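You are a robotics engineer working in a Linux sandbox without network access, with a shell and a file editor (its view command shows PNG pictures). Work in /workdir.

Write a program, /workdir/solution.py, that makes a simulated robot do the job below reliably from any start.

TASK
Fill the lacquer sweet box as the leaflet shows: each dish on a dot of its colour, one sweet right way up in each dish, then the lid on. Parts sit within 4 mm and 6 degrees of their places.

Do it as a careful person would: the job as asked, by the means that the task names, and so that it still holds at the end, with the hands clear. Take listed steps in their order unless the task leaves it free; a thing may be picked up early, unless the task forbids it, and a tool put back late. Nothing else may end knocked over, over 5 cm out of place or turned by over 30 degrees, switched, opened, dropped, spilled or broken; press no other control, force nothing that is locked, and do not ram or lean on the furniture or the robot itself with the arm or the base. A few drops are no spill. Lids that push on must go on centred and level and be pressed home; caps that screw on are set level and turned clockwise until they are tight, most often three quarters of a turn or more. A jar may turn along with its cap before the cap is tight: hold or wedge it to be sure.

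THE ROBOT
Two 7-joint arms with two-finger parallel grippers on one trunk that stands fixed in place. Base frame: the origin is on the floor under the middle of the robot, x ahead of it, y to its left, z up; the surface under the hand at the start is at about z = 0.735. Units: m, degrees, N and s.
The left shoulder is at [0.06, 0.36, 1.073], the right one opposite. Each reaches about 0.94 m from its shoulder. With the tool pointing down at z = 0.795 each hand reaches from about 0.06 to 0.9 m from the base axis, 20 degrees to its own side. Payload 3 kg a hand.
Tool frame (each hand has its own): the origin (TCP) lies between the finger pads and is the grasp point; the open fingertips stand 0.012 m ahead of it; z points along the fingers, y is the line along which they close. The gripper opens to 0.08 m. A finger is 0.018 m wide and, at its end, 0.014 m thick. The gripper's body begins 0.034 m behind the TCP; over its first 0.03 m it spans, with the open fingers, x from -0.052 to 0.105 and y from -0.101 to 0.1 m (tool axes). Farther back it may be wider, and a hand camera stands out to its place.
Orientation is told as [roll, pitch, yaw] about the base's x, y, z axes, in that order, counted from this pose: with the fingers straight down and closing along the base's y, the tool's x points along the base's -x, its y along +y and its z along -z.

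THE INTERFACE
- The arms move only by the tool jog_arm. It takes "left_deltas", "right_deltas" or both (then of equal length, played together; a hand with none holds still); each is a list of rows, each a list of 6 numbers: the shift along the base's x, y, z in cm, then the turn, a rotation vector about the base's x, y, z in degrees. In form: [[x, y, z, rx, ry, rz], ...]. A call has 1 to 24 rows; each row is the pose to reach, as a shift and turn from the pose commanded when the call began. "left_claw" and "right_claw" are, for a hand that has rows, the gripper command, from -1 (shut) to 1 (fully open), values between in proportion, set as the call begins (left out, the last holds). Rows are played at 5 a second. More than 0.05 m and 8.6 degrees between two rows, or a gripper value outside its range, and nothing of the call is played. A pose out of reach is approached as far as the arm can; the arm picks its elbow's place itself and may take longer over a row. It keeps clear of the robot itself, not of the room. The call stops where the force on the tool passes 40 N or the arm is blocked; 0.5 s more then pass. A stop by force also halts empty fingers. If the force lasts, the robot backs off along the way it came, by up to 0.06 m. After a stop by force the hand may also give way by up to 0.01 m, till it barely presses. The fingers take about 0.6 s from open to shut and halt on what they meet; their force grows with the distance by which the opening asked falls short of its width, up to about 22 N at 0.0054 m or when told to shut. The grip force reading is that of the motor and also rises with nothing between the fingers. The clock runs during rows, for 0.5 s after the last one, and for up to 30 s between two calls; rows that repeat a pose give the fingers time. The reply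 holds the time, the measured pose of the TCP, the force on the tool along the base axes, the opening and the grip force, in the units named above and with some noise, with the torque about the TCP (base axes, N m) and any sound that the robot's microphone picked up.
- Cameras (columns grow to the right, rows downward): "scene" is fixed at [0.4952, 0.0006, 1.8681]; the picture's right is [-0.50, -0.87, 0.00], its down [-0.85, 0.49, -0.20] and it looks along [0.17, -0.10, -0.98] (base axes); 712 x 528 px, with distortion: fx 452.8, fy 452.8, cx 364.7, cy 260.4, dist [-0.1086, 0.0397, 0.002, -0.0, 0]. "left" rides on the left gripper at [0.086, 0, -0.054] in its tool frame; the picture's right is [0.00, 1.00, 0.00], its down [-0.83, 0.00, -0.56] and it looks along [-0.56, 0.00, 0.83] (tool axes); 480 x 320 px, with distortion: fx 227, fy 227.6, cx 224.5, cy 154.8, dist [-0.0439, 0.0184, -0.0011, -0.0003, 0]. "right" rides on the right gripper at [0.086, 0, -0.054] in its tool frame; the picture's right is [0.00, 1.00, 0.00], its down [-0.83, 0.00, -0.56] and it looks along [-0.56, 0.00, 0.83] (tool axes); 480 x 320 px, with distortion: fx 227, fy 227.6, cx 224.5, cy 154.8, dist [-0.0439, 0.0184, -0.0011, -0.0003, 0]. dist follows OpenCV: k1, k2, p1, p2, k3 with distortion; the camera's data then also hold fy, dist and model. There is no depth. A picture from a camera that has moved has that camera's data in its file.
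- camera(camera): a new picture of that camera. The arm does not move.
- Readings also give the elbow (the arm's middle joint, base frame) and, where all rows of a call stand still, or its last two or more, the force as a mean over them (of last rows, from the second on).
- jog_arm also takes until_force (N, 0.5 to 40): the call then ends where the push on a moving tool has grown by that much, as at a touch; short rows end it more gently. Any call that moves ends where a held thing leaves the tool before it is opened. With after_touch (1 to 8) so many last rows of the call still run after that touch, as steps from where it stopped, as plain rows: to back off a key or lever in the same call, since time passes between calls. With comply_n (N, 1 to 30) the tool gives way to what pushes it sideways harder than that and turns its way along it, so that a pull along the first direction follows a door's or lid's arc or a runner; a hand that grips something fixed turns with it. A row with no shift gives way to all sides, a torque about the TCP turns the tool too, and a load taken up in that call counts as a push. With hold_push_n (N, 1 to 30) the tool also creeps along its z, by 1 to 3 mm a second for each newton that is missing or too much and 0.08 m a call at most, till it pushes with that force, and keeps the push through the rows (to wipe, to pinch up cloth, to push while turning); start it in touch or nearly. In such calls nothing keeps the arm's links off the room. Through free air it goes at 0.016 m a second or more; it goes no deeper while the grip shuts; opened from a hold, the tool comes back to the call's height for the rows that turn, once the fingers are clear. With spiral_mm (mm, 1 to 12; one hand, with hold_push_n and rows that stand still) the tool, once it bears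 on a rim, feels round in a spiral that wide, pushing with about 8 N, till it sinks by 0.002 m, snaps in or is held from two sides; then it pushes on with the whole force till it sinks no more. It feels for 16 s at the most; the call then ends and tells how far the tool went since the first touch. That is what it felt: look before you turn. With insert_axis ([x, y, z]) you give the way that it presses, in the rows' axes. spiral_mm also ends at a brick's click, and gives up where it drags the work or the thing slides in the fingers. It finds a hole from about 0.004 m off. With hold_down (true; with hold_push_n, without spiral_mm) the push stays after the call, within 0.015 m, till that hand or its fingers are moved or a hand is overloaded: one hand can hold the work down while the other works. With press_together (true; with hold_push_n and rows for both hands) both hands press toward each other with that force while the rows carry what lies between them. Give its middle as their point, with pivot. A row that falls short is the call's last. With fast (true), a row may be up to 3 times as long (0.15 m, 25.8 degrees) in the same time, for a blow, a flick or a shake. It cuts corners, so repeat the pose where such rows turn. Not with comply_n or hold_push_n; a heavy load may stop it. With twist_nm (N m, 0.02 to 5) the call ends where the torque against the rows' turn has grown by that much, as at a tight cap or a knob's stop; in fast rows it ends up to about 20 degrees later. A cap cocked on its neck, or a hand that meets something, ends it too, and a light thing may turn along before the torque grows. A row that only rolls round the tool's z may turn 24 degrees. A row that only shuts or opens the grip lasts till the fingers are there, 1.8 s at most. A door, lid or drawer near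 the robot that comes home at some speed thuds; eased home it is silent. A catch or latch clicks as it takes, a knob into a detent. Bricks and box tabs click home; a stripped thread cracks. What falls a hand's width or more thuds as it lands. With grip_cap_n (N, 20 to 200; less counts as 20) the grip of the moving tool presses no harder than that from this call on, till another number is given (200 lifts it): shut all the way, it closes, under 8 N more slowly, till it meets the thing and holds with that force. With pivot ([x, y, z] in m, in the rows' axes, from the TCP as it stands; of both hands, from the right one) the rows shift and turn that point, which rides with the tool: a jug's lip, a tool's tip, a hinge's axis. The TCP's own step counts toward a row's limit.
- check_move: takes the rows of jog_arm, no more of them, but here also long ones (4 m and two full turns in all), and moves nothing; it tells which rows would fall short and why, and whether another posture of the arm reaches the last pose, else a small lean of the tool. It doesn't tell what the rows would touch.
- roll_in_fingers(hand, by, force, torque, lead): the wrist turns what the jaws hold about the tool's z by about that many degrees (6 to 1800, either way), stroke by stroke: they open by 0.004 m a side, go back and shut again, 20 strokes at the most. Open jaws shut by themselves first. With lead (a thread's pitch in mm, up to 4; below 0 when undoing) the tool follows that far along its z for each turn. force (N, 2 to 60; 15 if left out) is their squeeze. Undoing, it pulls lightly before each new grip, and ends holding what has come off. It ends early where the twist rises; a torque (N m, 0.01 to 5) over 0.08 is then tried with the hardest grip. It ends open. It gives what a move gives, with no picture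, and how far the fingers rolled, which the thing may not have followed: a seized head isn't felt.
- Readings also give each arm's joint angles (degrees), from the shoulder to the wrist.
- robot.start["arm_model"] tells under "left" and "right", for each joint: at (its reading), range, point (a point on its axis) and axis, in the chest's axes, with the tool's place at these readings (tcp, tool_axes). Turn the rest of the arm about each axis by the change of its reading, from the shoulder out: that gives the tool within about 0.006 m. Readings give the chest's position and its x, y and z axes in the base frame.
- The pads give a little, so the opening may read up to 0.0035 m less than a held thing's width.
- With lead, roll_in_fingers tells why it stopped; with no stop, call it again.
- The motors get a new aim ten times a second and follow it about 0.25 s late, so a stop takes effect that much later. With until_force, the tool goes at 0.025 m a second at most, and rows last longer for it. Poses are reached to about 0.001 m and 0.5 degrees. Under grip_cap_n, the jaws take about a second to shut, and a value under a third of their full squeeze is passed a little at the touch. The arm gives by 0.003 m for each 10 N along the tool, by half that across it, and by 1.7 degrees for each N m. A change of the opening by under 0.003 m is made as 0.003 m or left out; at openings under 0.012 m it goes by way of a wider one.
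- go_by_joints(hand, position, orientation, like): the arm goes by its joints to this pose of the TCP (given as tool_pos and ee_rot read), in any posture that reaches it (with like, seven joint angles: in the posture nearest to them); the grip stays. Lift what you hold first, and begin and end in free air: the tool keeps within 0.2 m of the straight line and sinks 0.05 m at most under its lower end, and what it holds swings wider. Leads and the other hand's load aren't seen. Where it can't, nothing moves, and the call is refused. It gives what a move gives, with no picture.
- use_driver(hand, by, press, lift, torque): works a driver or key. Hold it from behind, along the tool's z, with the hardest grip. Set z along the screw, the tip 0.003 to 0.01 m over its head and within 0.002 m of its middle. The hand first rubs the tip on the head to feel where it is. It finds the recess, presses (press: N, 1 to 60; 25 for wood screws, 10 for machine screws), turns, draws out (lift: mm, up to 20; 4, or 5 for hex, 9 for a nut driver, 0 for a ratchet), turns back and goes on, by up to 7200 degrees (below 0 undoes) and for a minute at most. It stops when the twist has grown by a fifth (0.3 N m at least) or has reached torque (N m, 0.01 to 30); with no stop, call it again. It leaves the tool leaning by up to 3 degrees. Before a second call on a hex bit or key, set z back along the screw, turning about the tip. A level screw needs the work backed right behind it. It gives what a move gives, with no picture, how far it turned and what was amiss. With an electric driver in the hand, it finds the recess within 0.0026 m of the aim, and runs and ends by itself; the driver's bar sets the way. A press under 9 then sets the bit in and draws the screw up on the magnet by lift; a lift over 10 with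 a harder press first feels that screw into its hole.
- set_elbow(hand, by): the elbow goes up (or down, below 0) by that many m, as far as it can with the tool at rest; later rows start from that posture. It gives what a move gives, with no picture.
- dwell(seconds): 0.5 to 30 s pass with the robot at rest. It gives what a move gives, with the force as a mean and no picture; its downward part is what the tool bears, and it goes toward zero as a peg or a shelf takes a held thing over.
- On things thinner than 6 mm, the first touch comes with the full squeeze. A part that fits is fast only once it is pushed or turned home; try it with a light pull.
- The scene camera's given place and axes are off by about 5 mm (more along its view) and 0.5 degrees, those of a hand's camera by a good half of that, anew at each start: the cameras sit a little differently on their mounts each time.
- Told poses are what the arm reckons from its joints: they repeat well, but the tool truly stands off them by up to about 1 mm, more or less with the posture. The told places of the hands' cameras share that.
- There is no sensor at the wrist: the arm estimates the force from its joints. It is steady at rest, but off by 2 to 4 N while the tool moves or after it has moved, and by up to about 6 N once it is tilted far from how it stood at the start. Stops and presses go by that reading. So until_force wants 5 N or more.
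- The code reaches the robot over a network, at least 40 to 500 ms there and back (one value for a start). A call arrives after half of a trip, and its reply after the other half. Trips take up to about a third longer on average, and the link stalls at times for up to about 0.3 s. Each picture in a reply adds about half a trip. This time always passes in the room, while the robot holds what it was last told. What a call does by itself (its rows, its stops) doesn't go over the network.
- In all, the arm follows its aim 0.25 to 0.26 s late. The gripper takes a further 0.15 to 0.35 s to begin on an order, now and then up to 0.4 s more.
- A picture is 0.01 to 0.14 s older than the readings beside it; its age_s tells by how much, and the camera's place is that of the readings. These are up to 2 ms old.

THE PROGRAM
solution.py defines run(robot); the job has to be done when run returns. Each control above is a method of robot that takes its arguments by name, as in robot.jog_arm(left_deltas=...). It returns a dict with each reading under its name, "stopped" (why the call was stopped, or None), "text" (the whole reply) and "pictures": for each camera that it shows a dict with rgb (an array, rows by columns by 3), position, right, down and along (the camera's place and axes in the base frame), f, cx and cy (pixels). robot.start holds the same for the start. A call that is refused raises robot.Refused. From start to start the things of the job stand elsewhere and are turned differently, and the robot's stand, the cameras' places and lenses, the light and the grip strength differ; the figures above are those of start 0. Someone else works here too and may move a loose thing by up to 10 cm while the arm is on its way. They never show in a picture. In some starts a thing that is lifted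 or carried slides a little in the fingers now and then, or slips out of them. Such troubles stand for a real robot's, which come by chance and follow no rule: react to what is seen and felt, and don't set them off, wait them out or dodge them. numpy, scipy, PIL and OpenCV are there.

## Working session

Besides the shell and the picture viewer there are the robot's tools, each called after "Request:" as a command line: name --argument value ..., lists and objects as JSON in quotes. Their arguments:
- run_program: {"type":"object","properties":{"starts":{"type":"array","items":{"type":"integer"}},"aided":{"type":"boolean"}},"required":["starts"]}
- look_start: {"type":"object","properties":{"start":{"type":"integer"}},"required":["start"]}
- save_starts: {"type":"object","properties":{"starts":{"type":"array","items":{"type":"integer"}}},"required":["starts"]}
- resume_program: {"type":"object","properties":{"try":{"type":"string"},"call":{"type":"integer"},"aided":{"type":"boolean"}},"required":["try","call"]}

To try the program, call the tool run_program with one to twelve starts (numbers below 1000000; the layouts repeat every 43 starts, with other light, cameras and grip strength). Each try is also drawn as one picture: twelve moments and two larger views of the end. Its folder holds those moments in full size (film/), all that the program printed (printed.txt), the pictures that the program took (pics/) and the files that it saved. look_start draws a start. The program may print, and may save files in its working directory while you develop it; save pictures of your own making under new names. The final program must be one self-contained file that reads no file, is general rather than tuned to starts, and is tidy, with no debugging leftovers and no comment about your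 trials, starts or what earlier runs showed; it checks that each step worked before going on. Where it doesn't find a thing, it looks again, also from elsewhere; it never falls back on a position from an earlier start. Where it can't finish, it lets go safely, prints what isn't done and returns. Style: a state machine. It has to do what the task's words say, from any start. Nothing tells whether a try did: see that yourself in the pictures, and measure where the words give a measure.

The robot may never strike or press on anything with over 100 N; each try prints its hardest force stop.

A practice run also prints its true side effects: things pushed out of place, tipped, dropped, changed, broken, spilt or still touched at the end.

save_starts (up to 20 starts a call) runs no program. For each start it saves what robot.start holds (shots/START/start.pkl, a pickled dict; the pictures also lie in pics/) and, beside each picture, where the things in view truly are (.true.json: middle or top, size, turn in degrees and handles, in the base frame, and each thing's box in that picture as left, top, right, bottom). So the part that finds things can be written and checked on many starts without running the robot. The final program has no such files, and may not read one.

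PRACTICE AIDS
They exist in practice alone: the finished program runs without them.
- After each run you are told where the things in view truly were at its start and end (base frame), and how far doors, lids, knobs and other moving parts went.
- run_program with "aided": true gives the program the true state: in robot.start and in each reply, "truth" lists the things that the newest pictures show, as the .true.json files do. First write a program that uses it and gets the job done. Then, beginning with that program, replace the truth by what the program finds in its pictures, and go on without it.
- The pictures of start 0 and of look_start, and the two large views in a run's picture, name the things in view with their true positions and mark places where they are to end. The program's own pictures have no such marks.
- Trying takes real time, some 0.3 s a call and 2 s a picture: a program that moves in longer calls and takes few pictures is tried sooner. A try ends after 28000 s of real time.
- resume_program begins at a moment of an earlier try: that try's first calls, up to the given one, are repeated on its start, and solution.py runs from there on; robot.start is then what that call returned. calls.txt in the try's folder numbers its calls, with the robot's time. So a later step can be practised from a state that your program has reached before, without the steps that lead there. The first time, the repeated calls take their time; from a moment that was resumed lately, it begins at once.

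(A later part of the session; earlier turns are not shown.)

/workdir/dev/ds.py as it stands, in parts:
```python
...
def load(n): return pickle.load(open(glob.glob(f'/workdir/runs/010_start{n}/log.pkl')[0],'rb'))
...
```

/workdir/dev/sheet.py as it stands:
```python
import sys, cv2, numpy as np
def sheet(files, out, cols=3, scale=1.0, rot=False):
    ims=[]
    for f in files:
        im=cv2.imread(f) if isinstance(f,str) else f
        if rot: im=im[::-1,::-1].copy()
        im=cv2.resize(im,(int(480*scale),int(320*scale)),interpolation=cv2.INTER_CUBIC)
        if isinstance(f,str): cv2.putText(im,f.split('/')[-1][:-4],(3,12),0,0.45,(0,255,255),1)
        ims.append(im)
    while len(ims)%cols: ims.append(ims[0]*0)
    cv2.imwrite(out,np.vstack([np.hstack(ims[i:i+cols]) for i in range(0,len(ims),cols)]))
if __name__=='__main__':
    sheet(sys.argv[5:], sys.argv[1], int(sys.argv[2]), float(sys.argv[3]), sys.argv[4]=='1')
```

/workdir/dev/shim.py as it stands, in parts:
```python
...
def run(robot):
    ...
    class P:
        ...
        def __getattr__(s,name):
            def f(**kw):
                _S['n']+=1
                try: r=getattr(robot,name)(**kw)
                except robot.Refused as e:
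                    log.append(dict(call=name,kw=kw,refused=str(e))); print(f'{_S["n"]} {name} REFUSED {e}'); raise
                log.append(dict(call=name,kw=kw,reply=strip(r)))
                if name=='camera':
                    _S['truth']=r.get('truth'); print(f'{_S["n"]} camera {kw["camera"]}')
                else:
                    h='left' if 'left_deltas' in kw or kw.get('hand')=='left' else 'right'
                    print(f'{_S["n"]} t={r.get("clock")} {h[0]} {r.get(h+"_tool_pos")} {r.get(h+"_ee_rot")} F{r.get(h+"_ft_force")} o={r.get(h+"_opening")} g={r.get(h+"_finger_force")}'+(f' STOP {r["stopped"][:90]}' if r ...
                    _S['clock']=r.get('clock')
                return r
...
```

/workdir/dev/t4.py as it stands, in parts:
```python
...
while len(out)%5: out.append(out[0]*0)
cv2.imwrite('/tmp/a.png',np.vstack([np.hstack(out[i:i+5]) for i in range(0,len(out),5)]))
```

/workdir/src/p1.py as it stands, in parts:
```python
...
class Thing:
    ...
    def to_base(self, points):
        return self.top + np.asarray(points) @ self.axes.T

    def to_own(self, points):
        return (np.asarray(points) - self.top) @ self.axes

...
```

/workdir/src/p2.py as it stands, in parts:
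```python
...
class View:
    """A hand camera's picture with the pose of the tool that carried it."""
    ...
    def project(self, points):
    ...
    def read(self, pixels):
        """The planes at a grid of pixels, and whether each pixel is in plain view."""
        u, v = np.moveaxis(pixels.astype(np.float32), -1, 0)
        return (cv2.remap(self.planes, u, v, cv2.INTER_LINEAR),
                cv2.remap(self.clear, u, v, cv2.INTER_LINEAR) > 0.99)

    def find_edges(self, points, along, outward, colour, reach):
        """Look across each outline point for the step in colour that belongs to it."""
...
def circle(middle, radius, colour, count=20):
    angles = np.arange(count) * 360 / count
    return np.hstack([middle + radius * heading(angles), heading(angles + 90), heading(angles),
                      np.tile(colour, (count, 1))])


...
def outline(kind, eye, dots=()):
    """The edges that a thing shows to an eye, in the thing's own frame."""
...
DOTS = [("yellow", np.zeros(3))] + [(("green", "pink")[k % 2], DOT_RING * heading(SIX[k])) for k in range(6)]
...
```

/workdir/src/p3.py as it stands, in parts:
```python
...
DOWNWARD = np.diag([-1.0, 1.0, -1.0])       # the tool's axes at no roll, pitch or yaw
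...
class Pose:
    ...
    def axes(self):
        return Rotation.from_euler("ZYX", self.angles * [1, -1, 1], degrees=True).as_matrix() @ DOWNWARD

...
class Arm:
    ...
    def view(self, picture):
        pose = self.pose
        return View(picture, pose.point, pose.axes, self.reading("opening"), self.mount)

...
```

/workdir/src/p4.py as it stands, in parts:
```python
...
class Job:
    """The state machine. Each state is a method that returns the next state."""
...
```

```bash
cd /workdir && cut -c1-260 runs/011_start17/out.txt | head -150
```

```text
== locate_box (call 0)
1 t=3.0 l [0.3997, 0.4901, 0.9827] [0.0, -0.1, -0.1] F[1.0, -0.4, 0.2] o=0.08 g=0.1
   box box [0.7022, -0.2806, 0.793] yaw 0.0 tilt 0.0 m 0.89 sh 0.99 mount [85.1, -0.6, -54.6]
== calibrate (call 1)
2 t=5.1 r [0.7017, -0.2811, 0.9296] [-0.1, 15.2, 0.0] F[0.0, 1.6, -0.2] o=0.08 g=0.0
3 camera right
   track_box True box [0.7024, -0.2799, 0.793] yaw 0.2 tilt 0.0 m 0.46 sh 0.99 | true [0.698, -0.28, 0.77] yaw -90.0 tilt 0 err [4.4, 0.1, 0.0]
4 t=8.5 r [0.7031, -0.2798, 0.8697] [-0.1, -0.2, -69.9] F[-0.6, 0.6, 0.6] o=0.08 g=0.2
5 camera right
6 t=11.5 r [0.6975, -0.2786, 0.8804] [0.2, 0.0, 0.0] F[0.8, 0.8, -0.5] o=0.08 g=0.0
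7 camera right
8 t=14.9 r [0.6968, -0.2796, 0.8501] [0.1, 0.1, 85.0] F[0.1, 0.7, 0.8] o=0.08 g=0.0
9 camera right
10 t=18.1 r [0.6978, -0.2788, 0.8797] [0.0, -0.1, 160.2] F[0.0, 1.2, -0.3] o=0.08 g=0.0
11 camera right
   box box [0.6975, -0.279, 0.793] yaw 0.3 tilt 0.0 m 0.82 sh 0.83 | true [0.698, -0.28, 0.77] yaw -90.0 tilt 0 err [-0.5, 1.0, 0.0] mount [91.5, 1.0, -55.0]
== survey (call 11)
12 t=23.3 r [0.5496, 0.0339, 0.9588] [-0.3, 17.5, 20.3] F[1.3, 0.7, -0.1] o=0.08 g=0.0
13 t=24.8 r [0.5272, 0.0814, 0.9688] [0.1, 20.1, 0.2] F[-0.2, 0.5, -1.4] o=0.08 g=0.0
14 camera right
15 t=27.3 r [0.5279, -0.1594, 0.9706] [0.2, 19.7, 0.2] F[0.9, 0.4, 0.3] o=0.08 g=0.0
16 camera right
17 t=30.0 r [0.5274, -0.4293, 0.9703] [-0.1, 19.8, -0.3] F[1.4, 0.9, 0.2] o=0.08 g=0.0
18 camera right
19 t=32.6 r [0.5271, -0.6985, 0.9698] [0.0, 20.2, -0.1] F[2.1, 0.9, -0.3] o=0.08 g=0.0
20 camera right
21 t=34.5 r [0.6576, -0.6386, 0.97] [-0.1, 12.2, 0.1] F[0.7, -0.6, -0.1] o=0.08 g=0.1
22 camera right
23 t=37.5 r [0.6579, -0.2991, 0.9705] [0.2, 11.9, 0.1] F[0.0, 0.4, 0.1] o=0.08 g=0.0
24 camera right
25 t=40.2 r [0.6573, 0.0008, 0.9698] [0.0, 12.0, 0.0] F[0.8, -0.3, -2.5] o=0.08 g=0.2
26 camera right
   track_box True box [0.6978, -0.2785, 0.793] yaw 0.2 tilt 0.0 m 0.93 sh 0.99
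   loose lid [0.6923, -0.5832, 0.763] yaw 0.6 tilt 0.0 m 0.69 sh 0.98 | true [0.692, -0.585, 0.768] yaw -90.0 tilt 0 err [0.3, 1.8, -13.0]
   loose pink [0.545, 0.0931, 0.775] yaw -179.8 tilt 0.0 m 0.96 sh 1.00 | true [0.546, 0.092, 0.761] yaw -90.0 tilt 0 err [-1.0, 1.1, 0.0]
   loose pink [0.6509, -0.0486, 0.775] yaw -179.8 tilt 0.0 m 0.91 sh 1.00 | true [0.651, -0.05, 0.761] yaw -90.0 tilt 0 err [-0.1, 1.4, 0.0]
   loose yellow [0.4996, -0.172, 0.775] yaw 9.1 tilt 0.0 m 0.95 sh 1.00 | true [0.5, -0.173, 0.761] yaw 159.0 tilt 0 err [-0.4, 1.0, 0.0]
   loose green [0.7563, -0.0484, 0.775] yaw -179.7 tilt 0.0 m 0.86 sh 1.00 | true [0.756, -0.05, 0.761] yaw -90.0 tilt 0 err [0.3, 1.6, 0.0]
   loose green [0.6503, 0.0935, 0.775] yaw -179.8 tilt 0.0 m 0.86 sh 1.00 | true [0.651, 0.092, 0.761] yaw -90.0 tilt 0 err [-0.7, 1.5, 0.0]
   loose pink [0.7559, 0.0939, 0.775] yaw -180.0 tilt 0.0 m 0.91 sh 0.93 | true [0.756, 0.092, 0.761] yaw -90.0 tilt 0 err [-0.1, 1.9, 0.0]
   loose green [0.5455, -0.0494, 0.775] yaw 179.9 tilt 0.0 m 0.82 sh 1.00 | true [0.546, -0.05, 0.761] yaw -90.0 tilt 0 err [-0.5, 0.6, 0.0]
   loose pastry [0.5221, -0.6199, 0.772] yaw 0.0 tilt 0.0 m 0.80 sh 1.00 | true [0.522, -0.62, 0.759] yaw -90.0 tilt 0 err [0.1, 0.1, 0.5]
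   loose pastry [0.5335, -0.3136, 0.772] yaw 0.0 tilt 0.0 m 0.88 sh 1.00 | true [0.534, -0.314, 0.759] yaw -128.0 tilt 0 err [-0.5, 0.4, 0.5]
   loose mooncake [0.4828, -0.4046, 0.771] yaw 0.0 tilt 0.0 m 1.00 sh 1.00 | true [0.483, -0.405, 0.759] yaw 160.0 tilt 0 err [-0.2, 0.4, 0.0]
   loose pastry [0.4543, -0.0594, 0.7659] yaw -0.0 tilt 24.5 m 0.60 sh 1.00 | true [0.461, -0.06, 0.755] yaw -97.0 tilt 41 err [-1.6, 0.6, -0.5]
   loose mooncake [0.5221, -0.4733, 0.771] yaw 0.0 tilt 0.0 m 0.96 sh 1.00 | true [0.522, -0.474, 0.759] yaw -90.0 tilt 0 err [0.1, 0.7, 0.0]
   loose persimmon [0.4498, -0.478, 0.7618] yaw -0.0 tilt 28.0 m 0.90 sh 1.00 | true [0.454, -0.479, 0.751] yaw -130.0 tilt 26 err [0.7, 1.0, 1.5]
   loose mooncake [0.5449, -0.7742, 0.759] yaw 0.0 tilt 0.0 m 0.94 sh 1.00 | true [0.544, -0.775, 0.747] yaw -4.0 tilt 0 err [0.9, 0.8, -0.0]
   board board [0.6387, -0.2786, 0.747] yaw 0.2 tilt 0.0 m 0.70 sh 0.38
== choose (call 26)
   plan right spread yellow [0.4996, -0.172, 0.775] yaw 9.1 tilt 0.0 m 0.95 sh 1.00 | true [0.5, -0.173, 0.761] yaw 159.0 tilt 0 err [-0.4, 1.0, 0.0] -> slot 0 [0.698, -0.278, 0.781] pick [39.0, 0.0, 0.0] place [30.0, 0.0, 0.0] cost 0 cpu 0.0
== approach (call 26)
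27 t=56.3 r [0.4998, -0.1724, 0.8588] [-0.2, 0.0, 39.2] F[0.0, 0.5, -0.3] o=0.0118 g=0.1
28 camera right
   sight yellow [0.4999, -0.1726, 0.775] yaw 9.4 tilt 0.0 m 0.87 sh 1.00 | true [0.5, -0.173, 0.761] yaw 159.0 tilt 0 err [-0.1, 0.4, 0.0]
29 t=57.9 r [0.5002, -0.1724, 0.8094] [-0.2, 0.1, 39.1] F[0.9, 0.4, -0.2] o=0.0118 g=0.0
30 camera right
   sight yellow [0.4993, -0.1725, 0.775] yaw 9.4 tilt 0.0 m 0.86 sh 0.64 | true [0.5, -0.173, 0.761] yaw 159.0 tilt 0 err [-0.7, 0.5, 0.0]
== grasp (call 30)
31 t=59.4 r [0.4984, -0.1723, 0.7986] [0.2, -0.1, 39.5] F[1.5, 0.0, 1.1] o=0.0118 g=0.1
32 t=61.7 r [0.4995, -0.1728, 0.7741] [0.2, -0.1, 39.5] F[1.2, -0.4, -1.1] o=0.0118 g=0.0
33 t=68.0 r [0.4995, -0.1728, 0.7739] [0.2, -0.1, 39.5] F[1.1, -0.3, -1.8] o=0.0302 g=0.3
34 t=69.8 r [0.4996, -0.1725, 0.845] [0.2, -0.1, 39.5] F[-0.6, 0.9, -1.0] o=0.0302 g=0.0
35 camera right
   check_hand yellow [0.5001, -0.1717, 0.8453] yaw 9.1 tilt 0.9 m 0.73 sh 0.37 | true [0.5, -0.173, 0.832] yaw 159.0 tilt 0 err [0.3, 1.4, -0.7]
== seat_dish (call 35)
36 t=72.2 r [0.6984, -0.2789, 0.8329] [-0.4, 0.2, 30.2] F[1.2, -0.5, 0.0] o=0.0302 g=0.1
37 camera right
   check_hand yellow [0.6988, -0.2784, 0.8334] yaw -0.2 tilt 0.7 m 0.73 sh 0.37 | true [0.699, -0.279, 0.82] yaw 150.0 tilt 1 err [-0.1, 0.7, -0.6]
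   track_box True box [0.6975, -0.2795, 0.793] yaw 0.2 tilt 0.0 m 0.79 sh 0.60 | true [0.698, -0.28, 0.77] yaw -90.0 tilt 0 err [-0.5, 0.5, 0.0]
38 t=73.5 r [0.6961, -0.2797, 0.8328] [-0.5, 0.1, 30.7] F[0.5, -0.6, 0.0] o=0.0302 g=0.2
39 t=76.2 r [0.6969, -0.2799, 0.792] [-0.1, 0.4, 30.7] F[1.5, 0.3, 1.1] o=0.0302 g=0.2
40 camera right
   check_hand yellow [0.6967, -0.2798, 0.7931] yaw 0.2 tilt 0.5 m 0.87 sh 0.37 | true [0.697, -0.281, 0.779] yaw 150.0 tilt 1 err [-0.2, 1.1, 0.1]
   track_box True box [0.6974, -0.279, 0.793] yaw 0.2 tilt 0.0 m 0.73 sh 0.33 | true [0.698, -0.28, 0.77] yaw -90.0 tilt 0 err [-0.6, 1.0, 0.0]
41 t=77.8 r [0.6974, -0.2791, 0.7888] [-0.1, 0.4, 30.7] F[1.5, -0.2, 0.9] o=0.0302 g=0.1
42 t=80.0 r [0.6974, -0.2791, 0.7801] [0.0, 0.2, 30.7] F[-0.9, -0.6, 3.5] o=0.0302 g=0.1
43 camera right
   check_hand yellow [0.702, -0.276, 0.7774] yaw -0.2 tilt 3.0 m 0.67 sh 0.38 | true [0.698, -0.28, 0.767] yaw 150.0 tilt 0 err [4.6, 4.4, -3.6]
   track_box True box [0.6971, -0.2791, 0.793] yaw 0.2 tilt 0.0 m 0.90 sh 0.20 | true [0.698, -0.28, 0.77] yaw -90.0 tilt 0 err [-0.9, 0.9, 0.0]
44 t=81.8 r [0.6977, -0.2788, 0.7886] [-0.1, 0.4, 30.7] F[0.2, 0.3, -0.9] o=0.0302 g=0.0
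45 camera right
   check_hand yellow [0.6975, -0.2787, 0.7896] yaw 0.3 tilt 0.5 m 0.88 sh 0.37 | true [0.698, -0.28, 0.775] yaw 150.0 tilt 1 err [-0.3, 1.3, 0.6]
   track_box True box [0.6974, -0.2789, 0.793] yaw 0.2 tilt 0.0 m 0.80 sh 0.29 | true [0.698, -0.28, 0.77] yaw -90.0 tilt 0 err [-0.6, 1.1, 0.0]
46 t=83.2 r [0.6977, -0.2788, 0.7896] [0.0, 0.4, 30.7] F[0.0, 0.4, -0.3] o=0.0302 g=0.1
47 t=85.0 r [0.6973, -0.2795, 0.7869] [-0.1, 0.4, 30.7] F[0.5, 0.3, 0.5] o=0.0302 g=0.1 STOP stopped in row 6 (right hand): the force on the tool changed by as much as was asked; the 
48 camera right
   check_hand yellow [0.6973, -0.2792, 0.7877] yaw 0.1 tilt 0.6 m 0.84 sh 0.37 | true [0.698, -0.281, 0.774] yaw 150.0 tilt 1 err [-0.5, 1.8, -0.3]
   track_box True box [0.6973, -0.2787, 0.793] yaw 0.3 tilt 0.0 m 0.75 sh 0.28 | true [0.698, -0.28, 0.77] yaw -90.0 tilt 0 err [-0.7, 1.3, 0.0]
49 t=86.3 r [0.6962, -0.2791, 0.7905] [0.0, 0.4, 30.7] F[1.1, 0.1, -1.3] o=0.0302 g=0.3
50 camera right
   check_hand yellow [0.696, -0.2789, 0.7914] yaw 0.2 tilt 0.5 m 0.94 sh 0.37 | true [0.697, -0.28, 0.777] yaw 150.0 tilt 1 err [-0.9, 1.1, 0.4]
   track_box True box [0.6969, -0.2788, 0.793] yaw 0.2 tilt 0.0 m 0.85 sh 0.32 | true [0.698, -0.28, 0.77] yaw -90.0 tilt 0 err [-1.1, 1.2, 0.0]
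51 t=87.7 r [0.6978, -0.2798, 0.7897] [0.0, 0.4, 30.7] F[1.8, 0.5, -1.3] o=0.0302 g=0.1
52 t=90.2 r [0.6978, -0.2792, 0.7801] [0.0, 0.2, 30.7] F[-0.7, -1.3, 2.9] o=0.0302 g=0.1
53 camera right
   check_hand yellow [0.7025, -0.2759, 0.7772] yaw -0.1 tilt 3.1 m 0.65 sh 0.38 | true [0.698, -0.28, 0.767] yaw 150.0 tilt 0 err [5.1, 4.5, -3.8]
   track_box True box [0.6972, -0.2788, 0.793] yaw 0.3 tilt 0.0 m 0.84 sh 0.20 | true [0.698, -0.28, 0.77] yaw -90.0 tilt 0 err [-0.8, 1.2, 0.0]
54 t=92.0 r [0.6972, -0.2802, 0.7886] [0.0, 0.4, 30.7] F[2.6, 0.1, -1.8] o=0.0302 g=0.1
55 camera right
   check_hand yellow [0.697, -0.28, 0.7895] yaw 0.4 tilt 0.5 m 0.93 sh 0.37 | true [0.697, -0.281, 0.776] yaw 150.0 tilt 0 err [0.1, 1.0, -0.5]
   track_box True box [0.6972, -0.2791, 0.793] yaw 0.2 tilt 0.0 m 0.85 sh 0.30 | true [0.698, -0.28, 0.77] yaw -90.0 tilt 0 err [-0.8, 0.9, 0.0]
56 t=93.4 r [0.6972, -0.2782, 0.7893] [-0.2, 0.7, 30.3] F[0.6, 0.3, -0.1] o=0.0302 g=0.1
57 t=95.8 r [0.698, -0.279, 0.7802] [0.1, 0.1, 30.3] F[-0.2, 0.7, 2.5] o=0.0302 g=0.1
58 camera right
   check_hand yellow [0.702, -0.2761, 0.7778] yaw 0.0 tilt 2.7 m 0.67 sh 0.38 | true [0.698, -0.28, 0.767] yaw 150.0 tilt 0 err [4.6, 4.3, -3.1]
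   track_box True box [0.6973, -0.2789, 0.793] yaw 0.2 tilt 0.0 m 0.92 sh 0.20 | true [0.698, -0.28, 0.77] yaw -90.0 tilt 0 err [-0.7, 1.1, 0.0]
59 t=97.6 r [0.6977, -0.2785, 0.7897] [-0.1, 0.7, 30.8] F[0.3, 1.0, -0.3] o=0.0302 g=0.0
60 camera right
   check_hand yellow [0.6976, -0.2784, 0.7905] yaw 0.4 tilt 0.4 m 0.93 sh 0.37 | true [0.698, -0.28, 0.777] yaw 150.0 tilt 1 err [-0.3, 1.6, -0.5]
   track_box True box [0.6972, -0.2787, 0.793] yaw 0.2 tilt 0.0 m 0.79 sh 0.30 | true [0.698, -0.28, 0.77] yaw -90.0 tilt 0 err [-0.8, 1.3, 0.0]
61 t=98.9 r [0.6972, -0.2796, 0.7896] [-0.1, 0.7, 30.8] F[0.3, 1.2, -0.2] o=0.0302 g=0.1
62 t=100.7 r [0.6967, -0.2788, 0.7869] [-0.1, 0.7, 30.3] F[-0.3, 0.5, 1.6] o=0.0302 g=0.0 STOP stopped in row 5 (right hand): the force on the tool changed by as much as was asked; the 
63 camera right
   check_hand yellow [0.6967, -0.2786, 0.7877] yaw -0.1 tilt 0.6 m 0.78 sh 0.37 | true [0.697, -0.28, 0.774] yaw 150.0 tilt 1 err [-0.2, 1.3, -0.3]
   track_box True box [0.6973, -0.2789, 0.793] yaw 0.1 tilt 0.0 m 0.85 sh 0.28 | true [0.698, -0.28, 0.77] yaw -90.0 tilt 0 err [-0.7, 1.1, 0.0]
64 t=102.0 r [0.6959, -0.2797, 0.7909] [-0.1, 0.7, 30.8] F[-0.8, 0.6, -0.2] o=0.0302 g=0.0
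65 camera right
   check_hand yellow [0.6957, -0.2796, 0.7917] yaw 0.4 tilt 0.4 m 0.96 sh 0.37 | true [0.696, -0.281, 0.778] yaw 150.0 tilt 1 err [-0.2, 1.3, -0.3]
   track_box True box [0.6971, -0.2788, 0.793] yaw 0.2 tilt 0.0 m 0.86 sh 0.33 | true [0.698, -0.28, 0.77] yaw -90.0 tilt 0 err [-0.9, 1.2, 0.0]
66 t=103.4 r [0.6972, -0.2778, 0.7899] [-0.1, 0.7, 30.8] F[-0.2, 0.3, -0.6] o=0.0302 g=0.0
67 t=105.1 r [0.6972, -0.2777, 0.7876] [0.0, 0.7, 30.4] F[-0.4, 0.3, 1.2] o=0.0302 g=0.0 STOP stopped in row 5 (right hand): the force on the tool changed by as much as was asked; the 
68 camera right
   check_hand yellow [0.697, -0.2776, 0.7885] yaw -0.1 tilt 0.5 m 0.93 sh 0.37 | true [0.698, -0.279, 0.774] yaw 150.0 tilt 1 err [-1.0, 1.3, 0.5]
   track_box True box [0.6971, -0.2786, 0.793] yaw 0.3 tilt 0.0 m 0.70 sh 0.29 | true [0.698, -0.28, 0.77] yaw -90.0 tilt 0 err [-0.9, 1.4, 0.0]
69 t=106.4 r [0.6967, -0.2787, 0.7906] [-0.1, 0.7, 30.3] F[0.2, 0.6, 0.8] o=0.0302 g=0.1
70 camera right
   check_hand yellow [0.6964, -0.2786, 0.7916] yaw -0.2 tilt 0.5 m 0.87 sh 0.37 | true [0.697, -0.28, 0.777] yaw 150.0 tilt 1 err [-0.5, 1.3, 0.6]
   track_box True box [0.6973, -0.2788, 0.793] yaw 0.2 tilt 0.0 m 0.67 sh 0.32 | true [0.698, -0.28, 0.77] yaw -90.0 tilt 0 err [-0.7, 1.2, 0.0]
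71 t=107.8 r [0.6975, -0.2791, 0.7892] [-0.1, 0.7, 31.7] F[0.7, 0.6, 0.9] o=0.0302 g=0.1
72 t=110.3 r [0.6976, -0.2788, 0.7805] [-0.1, 0.5, 31.6] F[-1.0, 0.5, 4.6] o=0.0302 g=0.0
73 camera right
   check_hand yellow [0.7014, -0.2759, 0.778] yaw 0.6 tilt 2.4 m 0.67 sh 0.38 | true [0.698, -0.28, 0.767] yaw 151.0 tilt 1 err [3.8, 4.6, -2.9]
   track_box True box [0.6971, -0.2787, 0.793] yaw 0.2 tilt 0.0 m 0.86 sh 0.20 | true [0.698, -0.28, 0.77] yaw -90.0 tilt 0 err [-0.9, 1.3, 0.0]
74 t=112.0 r [0.6976, -0.2788, 0.7887] [-0.1, 0.7, 31.7] F[1.3, -0.1, 0.2] o=0.0302 g=0.1
75 camera right
   check_hand yellow [0.6974, -0.2787, 0.7895] yaw 1.1 tilt 0.3 m 0.92 sh 0.37 | true [0.698, -0.28, 0.775] yaw 151.0 tilt 1 err [-0.5, 1.3, 0.5]
   track_box True box [0.697, -0.2788, 0.793] yaw 0.3 tilt 0.0 m 0.81 sh 0.29 | true [0.698, -0.28, 0.77] yaw -90.0 tilt 0 err [-1.0, 1.2, 0.0]
76 t=113.4 r [0.6972, -0.2799, 0.7895] [-0.1, 0.7, 29.9] F[0.9, 1.0, -0.2] o=0.0302 g=0.0
77 t=115.2 r [0.6974, -0.2796, 0.7869] [-0.2, 0.8, 29.9] F[-0.3, 0.9, 0.6] o=0.0302 g=0.1 STOP stopped in row 6 (right hand): the force on the tool changed by as much as was asked; the 
78 camera right
   check_hand yellow [0.6974, -0.2793, 0.7876] yaw -0.4 tilt 0.5 m 0.86 sh 0.37 | true [0.698, -0.281, 0.774] yaw 149.0 tilt 1 err [-0.5, 1.6, -0.4]
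   track_box True box [0.6972, -0.2787, 0.793] yaw 0.2 tilt 0.0 m 0.71 sh 0.28 | true [0.698, -0.28, 0.77] yaw -90.0 tilt 0 err [-0.8, 1.3, 0.0]
79 t=116.5 r [0.6978, -0.2785, 0.7908] [-0.2, 0.8, 29.9] F[0.5, 0.2, -0.7] o=0.0302 g=0.0
80 camera right
   check_hand yellow [0.6975, -0.2784, 0.7917] yaw -0.4 tilt 0.5 m 0.92 sh 0.37 | true [0.698, -0.28, 0.778] yaw 149.0 tilt 1 err [-0.4, 1.5, -0.3]
   track_box True box [0.697, -0.2788, 0.793] yaw 0.2 tilt 0.0 m 0.82 sh 0.31 | true [0.698, -0.28, 0.77] yaw -90.0 tilt 0 err [-1.0, 1.2, 0.0]
81 t=117.9 r [0.6988, -0.279, 0.7891] [-0.2, 0.8, 30.4] F[0.3, -0.1, -0.3] o=0.0302 g=0.1
82 t=119.5 r [0.6994, -0.2786, 0.7877] [-0.2, 0.5, 30.4] F[0.5, -0.2, 0.4] o=0.0302 g=0.0 STOP stopped in row 5 (right hand): the force on the tool changed by as much as was asked; the 
83 camera right
```

```bash
cd /workdir && cat > dev/rl.py <<'EOF'
import sys,os; os.environ['OMP_NUM_THREADS']='1'; os.environ['OPENBLAS_NUM_THREADS']='1'
import pickle,glob,numpy as np,cv2
np.set_printoptions(suppress=True,linewidth=200,precision=2)
def loadrun(d):
    d=d if d.startswith('/') else glob.glob(f'/workdir/runs/{d}')[0]
    L=pickle.load(open(d+'/log.pkl','rb')); L['dir']=d; return L
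def rgb(L,n,cam): return cv2.imread(f"{L['dir']}/pics/{n:03d}_{cam}.png")[...,::-1].copy()
def src(): return ''.join(open(f).read() for f in sorted(glob.glob('/workdir/src/p[1-9].py')))
class Stop(Exception): pass
class Replay:
    class Refused(Exception): pass
    def __init__(s,L,upto=10**9):
        s.L=L; s.n=0; s.upto=upto; s.start=s.fill(L['start'],0)
    def fill(s,r,n):
        r=dict(r); r['pictures']={c:dict(p,rgb=rgb(s.L,n,c)) for c,p in r['pictures'].items()}; return r
    def __getattr__(s,name):
        def f(**kw):
            if s.n>=min(s.upto,len(s.L['log'])): raise Stop()
            e=s.L['log'][s.n]; s.n+=1
            if e['call']!=name: raise Stop(f'mismatch at {s.n}: {name} vs {e["call"]}')
            if 'refused' in e: raise s.Refused(e['refused'])
            return s.fill(e['reply'],s.n)
        return f
EOF
cat > dev/t_pos.py <<'EOF'
from rl import *
from scipy.spatial.transform import Rotation as Ro
for d in sorted(glob.glob(sys.argv[1])):
    L=loadrun(os.path.abspath(d)); p=np.array(L['start']['right_tool_pos']); R=Ro.from_euler('xyz',L['start']['right_ee_rot'],degrees=True); E=[]
    for i,e in enumerate(L['log']):
        if e['call']!='jog_arm' or 'right_deltas' not in e['kw'] or 'reply' not in e: continue
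        row=np.array(e['kw']['right_deltas'][-1]); r=e['reply']; m=np.array(r['right_tool_pos']); Rm=Ro.from_euler('xyz',r['right_ee_rot'],degrees=True)
        p=p+row[:3]/100; R=Ro.from_rotvec(row[3:],degrees=True)*R
        if r['stopped']: p,R=m,Rm; E.append(np.full(6,np.nan)); 
        else: E.append(np.r_[(m-p)*1000,(Rm*R.inv()).as_rotvec(degrees=True)])
        if len(sys.argv)>2: print(i+1,row.round(2),E[-1],e['kw'].get('until_force'))
    E=np.array(E); print(d,'sd',np.nanstd(E,0),'mean',np.nanmean(E,0),'diff sd',np.nanstd(np.diff(E,axis=0),0))
EOF
python dev/t_pos.py 'runs/011_*'; python dev/t_pos.py 'runs/011_start17' v | sed -n 10,70p
```

```text
runs/011_start1 sd [0.45 0.41 0.42 0.14 0.15 0.17] mean [-0.05 -0.05 -0.25  0.02  0.05  0.06] diff sd [0.44 0.3  0.64 0.13 0.16 0.2 ]
runs/011_start17 sd [0.37 0.33 0.57 0.14 0.13 0.18] mean [-0.25 -0.12 -0.22  0.    0.01  0.01] diff sd [0.39 0.37 0.95 0.15 0.13 0.17]
runs/011_start25 sd [0.38 0.34 0.41 0.15 0.17 0.16] mean [ 0.09  0.   -0.21  0.01  0.05  0.03] diff sd [0.44 0.43 0.57 0.16 0.14 0.18]
runs/011_start4 sd [0.37 0.48 0.51 0.16 0.17 0.14] mean [-0.    0.01  0.01  0.02  0.01 -0.02] diff sd [0.34 0.51 0.7  0.16 0.16 0.15]
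19 [  0.01 -26.97  -0.03   0.09   0.2    0.27] [-0.57 -0.16 -0.42  0.08 -0.08 -0.31] None
21 [13.04  5.95  0.02 -0.01 -8.2   0.1 ] [-0.5   0.21 -0.42  0.02  0.12 -0.18] None
23 [-0.01 33.96  0.    0.1  -0.2  -0.12] [-0.14  0.08  0.08  0.22  0.03 -0.12] None
25 [-0.04 30.01 -0.05 -0.2   0.1  -0.06] [-0.37 -0.15 -0.12  0.22  0.02 -0.12] None
27 [-15.77 -17.28 -11.08   4.09 -11.53  38.95] [-0.19 -0.6  -0.32  0.01  0.04  0.04] None
29 [ 0.01 -0.02 -4.98  0.15  0.13  0.19] [ 0.16 -0.38  0.08 -0.2  -0.01 -0.25] None
31 [-0.09 -0.01 -1.04  0.22  0.05  0.27] [-0.69 -0.15 -0.32  0.01  0.04 -0.12] 7.0
32 [ 0.09 -0.02 -2.46 -0.22 -0.05 -0.13] [-0.45 -0.43 -0.22  0.23  0.09  0.01] 7.0
33 [0. 0. 0. 0. 0. 0.] [-0.45 -0.43 -0.42  0.23  0.09  0.01] None
34 [0.   0.   7.11 0.   0.   0.  ] [-0.35 -0.13 -0.42  0.23  0.09  0.01] None
36 [ 19.82 -10.6   -1.2   -0.22  -0.03  -9.26] [ 0.29 -0.55 -0.52 -0.2   0.03 -0.03] None
38 [-0.16 -0.12  0.   -0.    0.    0.46] [-0.43 -0.15 -0.62 -0.24 -0.11  0.01] None
39 [ 0.07 -0.04 -4.13  0.03  0.14 -0.04] [-0.36  0.05 -0.17 -0.08  0.21  0.04] 7.0
41 [ 0.05  0.09 -0.31 -0.    0.    0.  ] [-0.34 -0.04 -0.28 -0.08  0.21  0.04] 7.0
42 [-0.    0.01 -1.04 -0.    0.    0.  ] [-0.33 -0.13  1.4   0.11  0.09  0.04] 7.0
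44 [-0.    0.01  1.08 -0.19  0.12  0.  ] [-0.02  0.09 -0.91  0.11  0.09  0.04] 7.0
46 [-0.04 -0.02  0.04  0.    0.   -0.07] [ 0.43  0.26 -0.36  0.19  0.14  0.11] 7.0
47 [-0.04 -0.02 -1.11 -0.09 -0.05 -0.07] [nan nan nan nan nan nan] 7.0
49 [-0.    0.05  0.41  0.    0.   -0.07] [-1.05 -0.12 -0.55  0.09  0.05  0.07] 7.0
51 [ 0.1  -0.05 -0.14 -0.   -0.   -0.  ] [-0.47 -0.35  0.04  0.09  0.05  0.07] 7.0
52 [-0.06  0.02 -1.11 -0.   -0.   -0.  ] [ 0.11  0.02  1.52  0.19 -0.12  0.07] 7.0
54 [-0.06 -0.04  1.1  -0.1   0.17 -0.  ] [ 0.09 -0.6  -0.99  0.19 -0.12  0.07] 7.0
56 [ 0.07  0.14  0.05  0.    0.   -0.18] [-0.63 -0.   -0.74 -0.14  0.04 -0.15] 7.0
57 [ 0.07 -0.06 -1.07  0.32 -0.16  0.22] [-0.56 -0.2   0.91  0.1  -0.17 -0.37] 7.0
59 [-0.01  0.02  1.09 -0.24  0.21  0.22] [-0.78  0.1  -0.44 -0.14  0.03 -0.09] 7.0
61 [-0.13 -0.07 -0.05 -0.    0.   -0.2 ] [-0.01 -0.3  -0.01 -0.14  0.03  0.11] 7.0
62 [-0.08  0.04 -1.09 -0.    0.   -0.2 ] [nan nan nan nan nan nan] 7.0
64 [-0.03 -0.04  0.43 -0.    0.    0.3 ] [-0.53 -0.49 -0.27 -0.    0.    0.2 ] 7.0
66 [ 0.09  0.15 -0.17 -0.    0.   -0.2 ] [-0.16 -0.06  0.48  0.   -0.    0.4 ] 7.0
67 [-0.04 -0.04 -1.12 -0.    0.   -0.2 ] [nan nan nan nan nan nan] 7.0
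69 [-0.04 -0.05  0.36 -0.09 -0.05  0.2 ] [-0.13 -0.47 -0.55  0.    0.   -0.3 ] 7.0
71 [ 0.1  -0.04 -0.16 -0.   -0.    1.19] [-0.36 -0.51 -0.37  0.    0.   -0.09] 7.0
72 [ 0.02  0.   -1.07 -0.   -0.   -0.21] [-0.49 -0.24  1.61  0.1  -0.17  0.02] 7.0
74 [ 0.01 -0.03  1.05 -0.1   0.17 -0.11] [-0.62  0.02 -0.7   0.1  -0.17  0.23] 7.0
76 [-0.03 -0.05  0.05  0.    0.   -1.68] [-0.72 -0.57 -0.4   0.1  -0.17  0.11] 7.0
77 [ 0.01  0.06 -1.08  0.    0.    0.12] [nan nan nan nan nan nan] 7.0
79 [-0.01  0.03  0.43  0.14 -0.04  0.12] [ 0.5   0.81 -0.39 -0.14  0.04 -0.12] 7.0
81 [ 0.1  -0.02 -0.17 -0.    0.    0.59] [ 0.49  0.53 -0.44 -0.14  0.04 -0.21] 7.0
82 [ 0.    0.03 -1.05 -0.    0.    0.09] [nan nan nan nan nan nan] 7.0
84 [-0.06 -0.01  0.34 -0.15  0.26  0.09] [-0.91 -0.39 -0.84 -0.22 -0.02  0.42] 7.0
86 [-0.15 -0.09 -0.1   0.    0.   -0.16] [-0.35 -0.05 -0.12 -0.1   0.17  0.27] 7.0
87 [-0.06 -0.03 -1.12 -0.12 -0.19  0.15] [nan nan nan nan nan nan] 7.0
90 [0.   0.   5.81 0.   0.   0.  ] [-0.5   0.2  -0.2  -0.07 -0.27  0.  ] None
91 [-29.57 -21.01  13.81   0.53  -0.8  -30.6 ] [-0.3  0.8 -0.2 -0.3 -0.3  0.3] None
runs/011_start17 sd [0.37 0.33 0.57 0.14 0.13 0.18] mean [-0.25 -0.12 -0.22  0.    0.01  0.01] diff sd [0.39 0.37 0.95 0.15 0.13 0.17]
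```

```bash
cd /workdir && cat > dev/ov.py <<'EOF'
from rl import *
exec(src())
from sheet import sheet
def replay(d,upto,hook=None):
    L=loadrun(d); r=Replay(L,upto); j=Job(r)
    if hook: hook(j,r)
    try: j.run()
    except Stop as e: print('stop',e)
    return j,r,L
def state_at(L,n):
    s=dict(L['start'])
    for e in L['log'][:n]:
        if e['call']!='camera' and 'reply' in e: s.update(e['reply'])
    return s
def view_at(L,n,mount,cam='right'):
    s=state_at(L,n); p=dict(L['log'][n-1]['reply']['pictures'][cam],rgb=rgb(L,n,cam))
    return View(p,np.array(s[cam+'_tool_pos']),Rotation.from_euler('xyz',s[cam+'_ee_rot'],degrees=True).as_matrix()@DOWNWARD,s[cam+'_opening'],mount)
def draw(L,n,view,things,cam='right',k=2,dots=(),reach=2):
    im=cv2.resize(rgb(L,n,cam)[...,::-1],None,fx=k,fy=k,interpolation=cv2.INTER_CUBIC)
    m=cv2.resize(view.clear,None,fx=k,fy=k)<0.5; im[m]=im[m]*0.6+[40,0,0]
    for t in things:
        rows=outline(t.kind,t.to_own(view.eye),dots if t.kind=='box' else ())
        e,nn,found,clear=view.find_edges(t.to_base(rows[:,:3]),rows[:,3:6]@t.axes.T,rows[:,6:9]@t.axes.T,rows[:,9:],reach)
        P=view.project(t.to_base(rows[:,:3])); miss=np.abs(((P-e)*nn).sum(1))
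        for p,f,c,ms in zip(P,found,clear,miss):
            col=(128,128,128) if not c else (0,0,255) if not f else (0,255,0) if ms<1 else (0,165,255)
            cv2.circle(im,tuple(((p+0.5)*k-0.5).round().astype(int).tolist()),1,col,-1)
    cv2.putText(im,str(n),(3,15),0,0.6,(0,255,255),1)
    return im
EOF
cat > dev/x1.py <<'EOF'
from ov import *
rec=[]
def hook(j,r):
    f=j.check_hand
    def g(view):
        kind=j.carry.thing.kind
        guess=Thing(kind, view.tcp + view.tool @ j.held[0], view.tool @ j.held[1]); h=f(view); rec.append((r.n,view_at(r.L,r.n,j.right.mount),guess,h,j.box)); return h
    j.check_hand=g
j,r,L=replay('011_start17',45,hook)
ims=[draw(L,n,v,[g,b],dots=DOTS) for n,v,g,h,b in rec if n in (40,43)]
cv2.imwrite('/tmp/a.png',np.vstack(ims))
EOF
python dev/x1.py
```

```text
[ WARN:0@0.524] global loadsave.cpp:275 findDecoder imread_('/workdir/runs/011_start17/pics/003_right.png'): can't open/read file: check file path/integrity
Traceback (most recent call last):
  File "/workdir/dev/x1.py", line 9, in <module>
    j,r,L=replay('011_start17',45,hook)
          ~~~~~~^^^^^^^^^^^^^^^^^^^^^^^
  File "/workdir/dev/ov.py", line 7, in replay
    try: j.run()
         ~~~~~^^
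  File "<string>", line 921, in run
  File "<string>", line 997, in calibrate
  File "<string>", line 976, in overview
  File "<string>", line 669, in look
  File "/workdir/dev/rl.py", line 22, in f
    return s.fill(e['reply'],s.n)
           ~~~~~~^^^^^^^^^^^^^^^^
  File "/workdir/dev/rl.py", line 15, in fill
    r=dict(r); r['pictures']={c:dict(p,rgb=rgb(s.L,n,c)) for c,p in r['pictures'].items()}; return r
                                           ~~~^^^^^^^^^
  File "/workdir/dev/rl.py", line 7, in rgb
    def rgb(L,n,cam): return cv2.imread(f"{L['dir']}/pics/{n:03d}_{cam}.png")[...,::-1].copy()
                             ~~~~~~~~~~~~~~~~~~~~~~~~~~~~~~~~~~~~~~~~~~~~~~~~^^^^^^^^^^
TypeError: 'NoneType' object is not subscriptable
```

View /tmp/a.png

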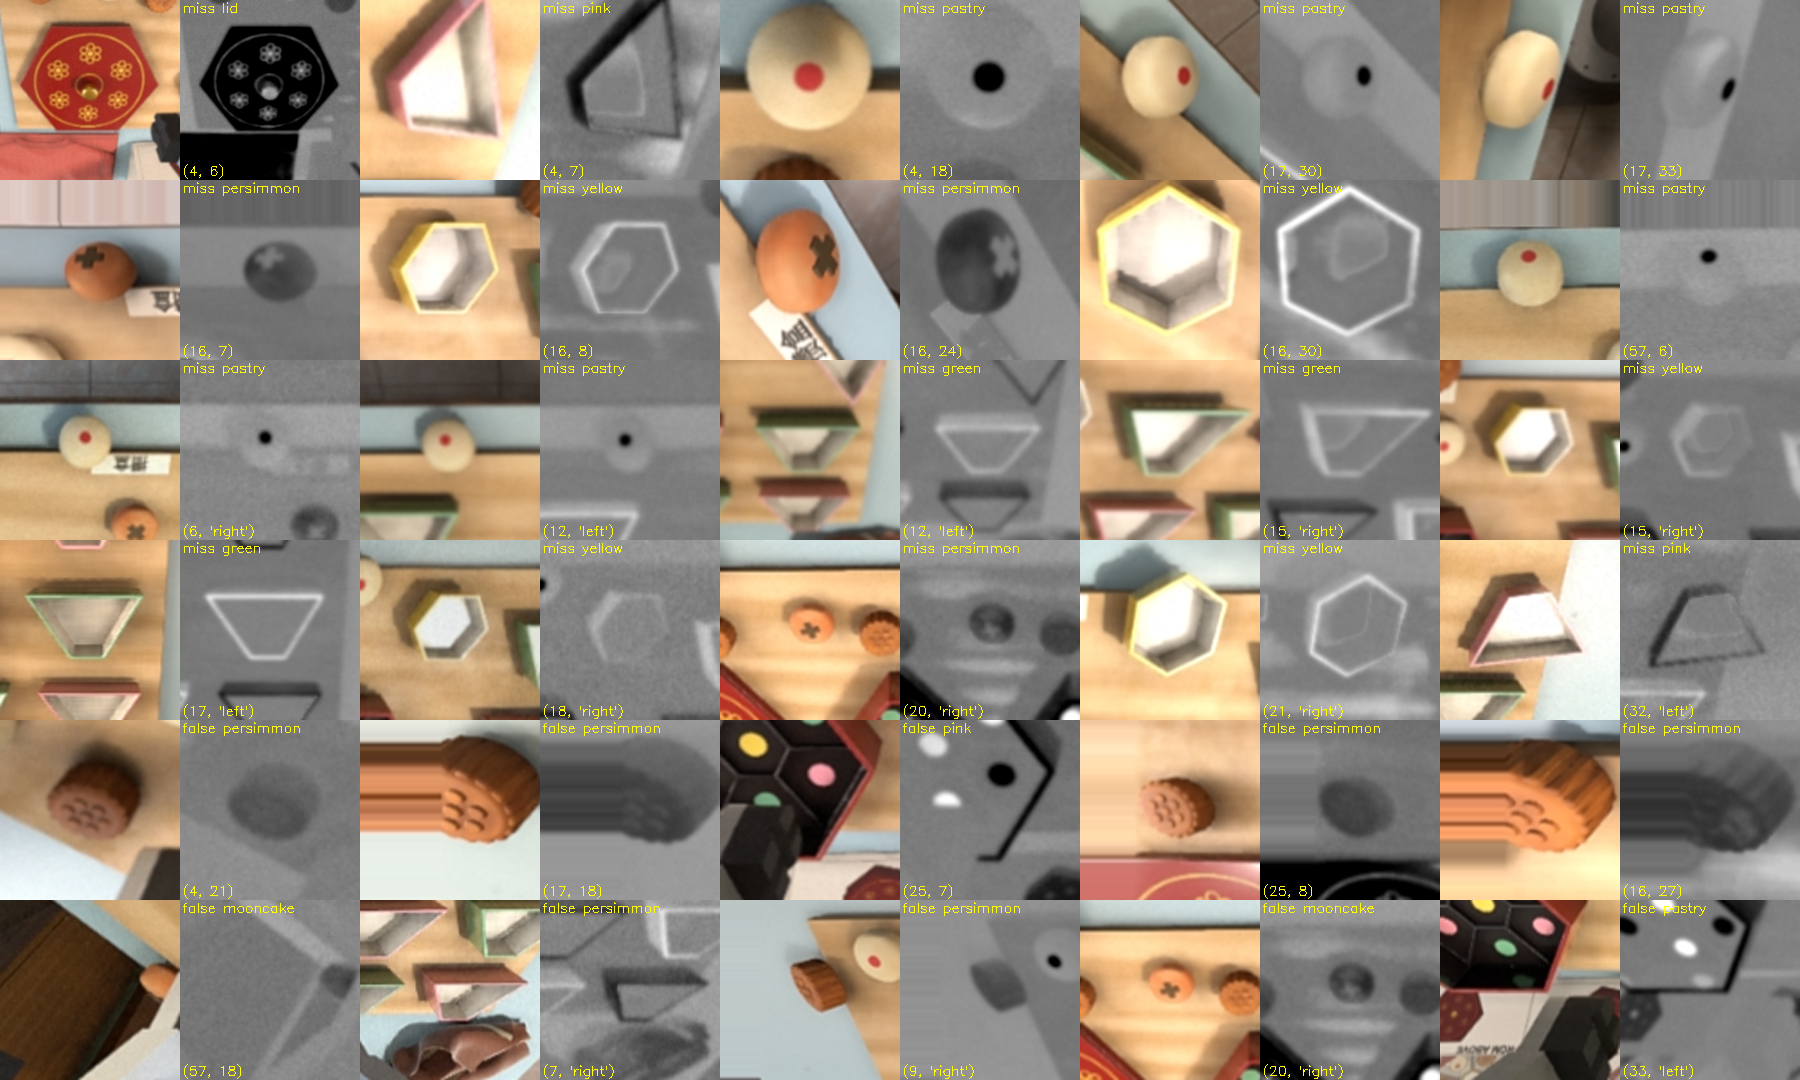

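```bash
cd /workdir && ls runs/011_start17/pics | grep png | tr '\n' ' '; grep -c camera runs/011_start17/calls.txt; ls runs/010_start17/pics | grep png | tr '\n' ' '
```

```text
000_left.png 000_right.png 000_scene.png 004_right.png 006_right.png 009_right.png 011_right.png 014_right.png 018_right.png 020_right.png 023_right.png 025_right.png 027_right.png 030_right.png 032_right.png 035_right.png 037_right.png 044_right.png 046_right.png 050_right.png 054_right.png 056_right.png 059_right.png 062_right.png 066_right.png 068_right.png 072_right.png 074_right.png 077_right.png 080_right.png 083_right.png 085_right.png 089_right.png 091_right.png 095_right.png 097_right.png 100_right.png 102_right.png 106_right.png 36
000_left.png 000_right.png 000_scene.png 002_left.png 004_left.png 007_left.png 009_left.png 011_left.png 014_left.png 018_right.png 020_right.png 023_right.png 025_right.png 028_right.png 030_right.png 033_right.png 036_right.png 038_right.png 041_right.png 043_right.png 046_right.png 048_right.png 050_right.png 052_right.png 055_right.png 057_right.png 059_right.png 062_right.png 068_right.png 074_right.png 076_right.png 079_right.png 081_right.png 083_right.png 086_right.png 093_right.png 102_right.png 104_right.png 111_right.png 
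```

```bash
cd /workdir && python - <<'EOF'
import re
s=open('dev/rl.py').read()
s=s.replace("L['dir']=d; return L","L['dir']=d\n    fs=sorted((f for f in glob.glob(d+'/pics/*.png') if not os.path.basename(f).startswith('000_')),key=lambda f:int(os.path.basename(f).split('_')[0]))\n    ns=[i+1 for i,e in enumerate(L['log']) if e['call']=='camera']; L['files']=dict(zip(ns[::-1],fs[::-1])); return L")
s=s.replace("""cv2.imread(f"{L['dir']}/pics/{n:03d}_{cam}.png")""","""cv2.imread(L['files'][n] if n else f"{L['dir']}/pics/000_{cam}.png")""")
open('dev/rl.py','w').write(s)
EOF
python dev/x1.py
```

```text
stop 
```

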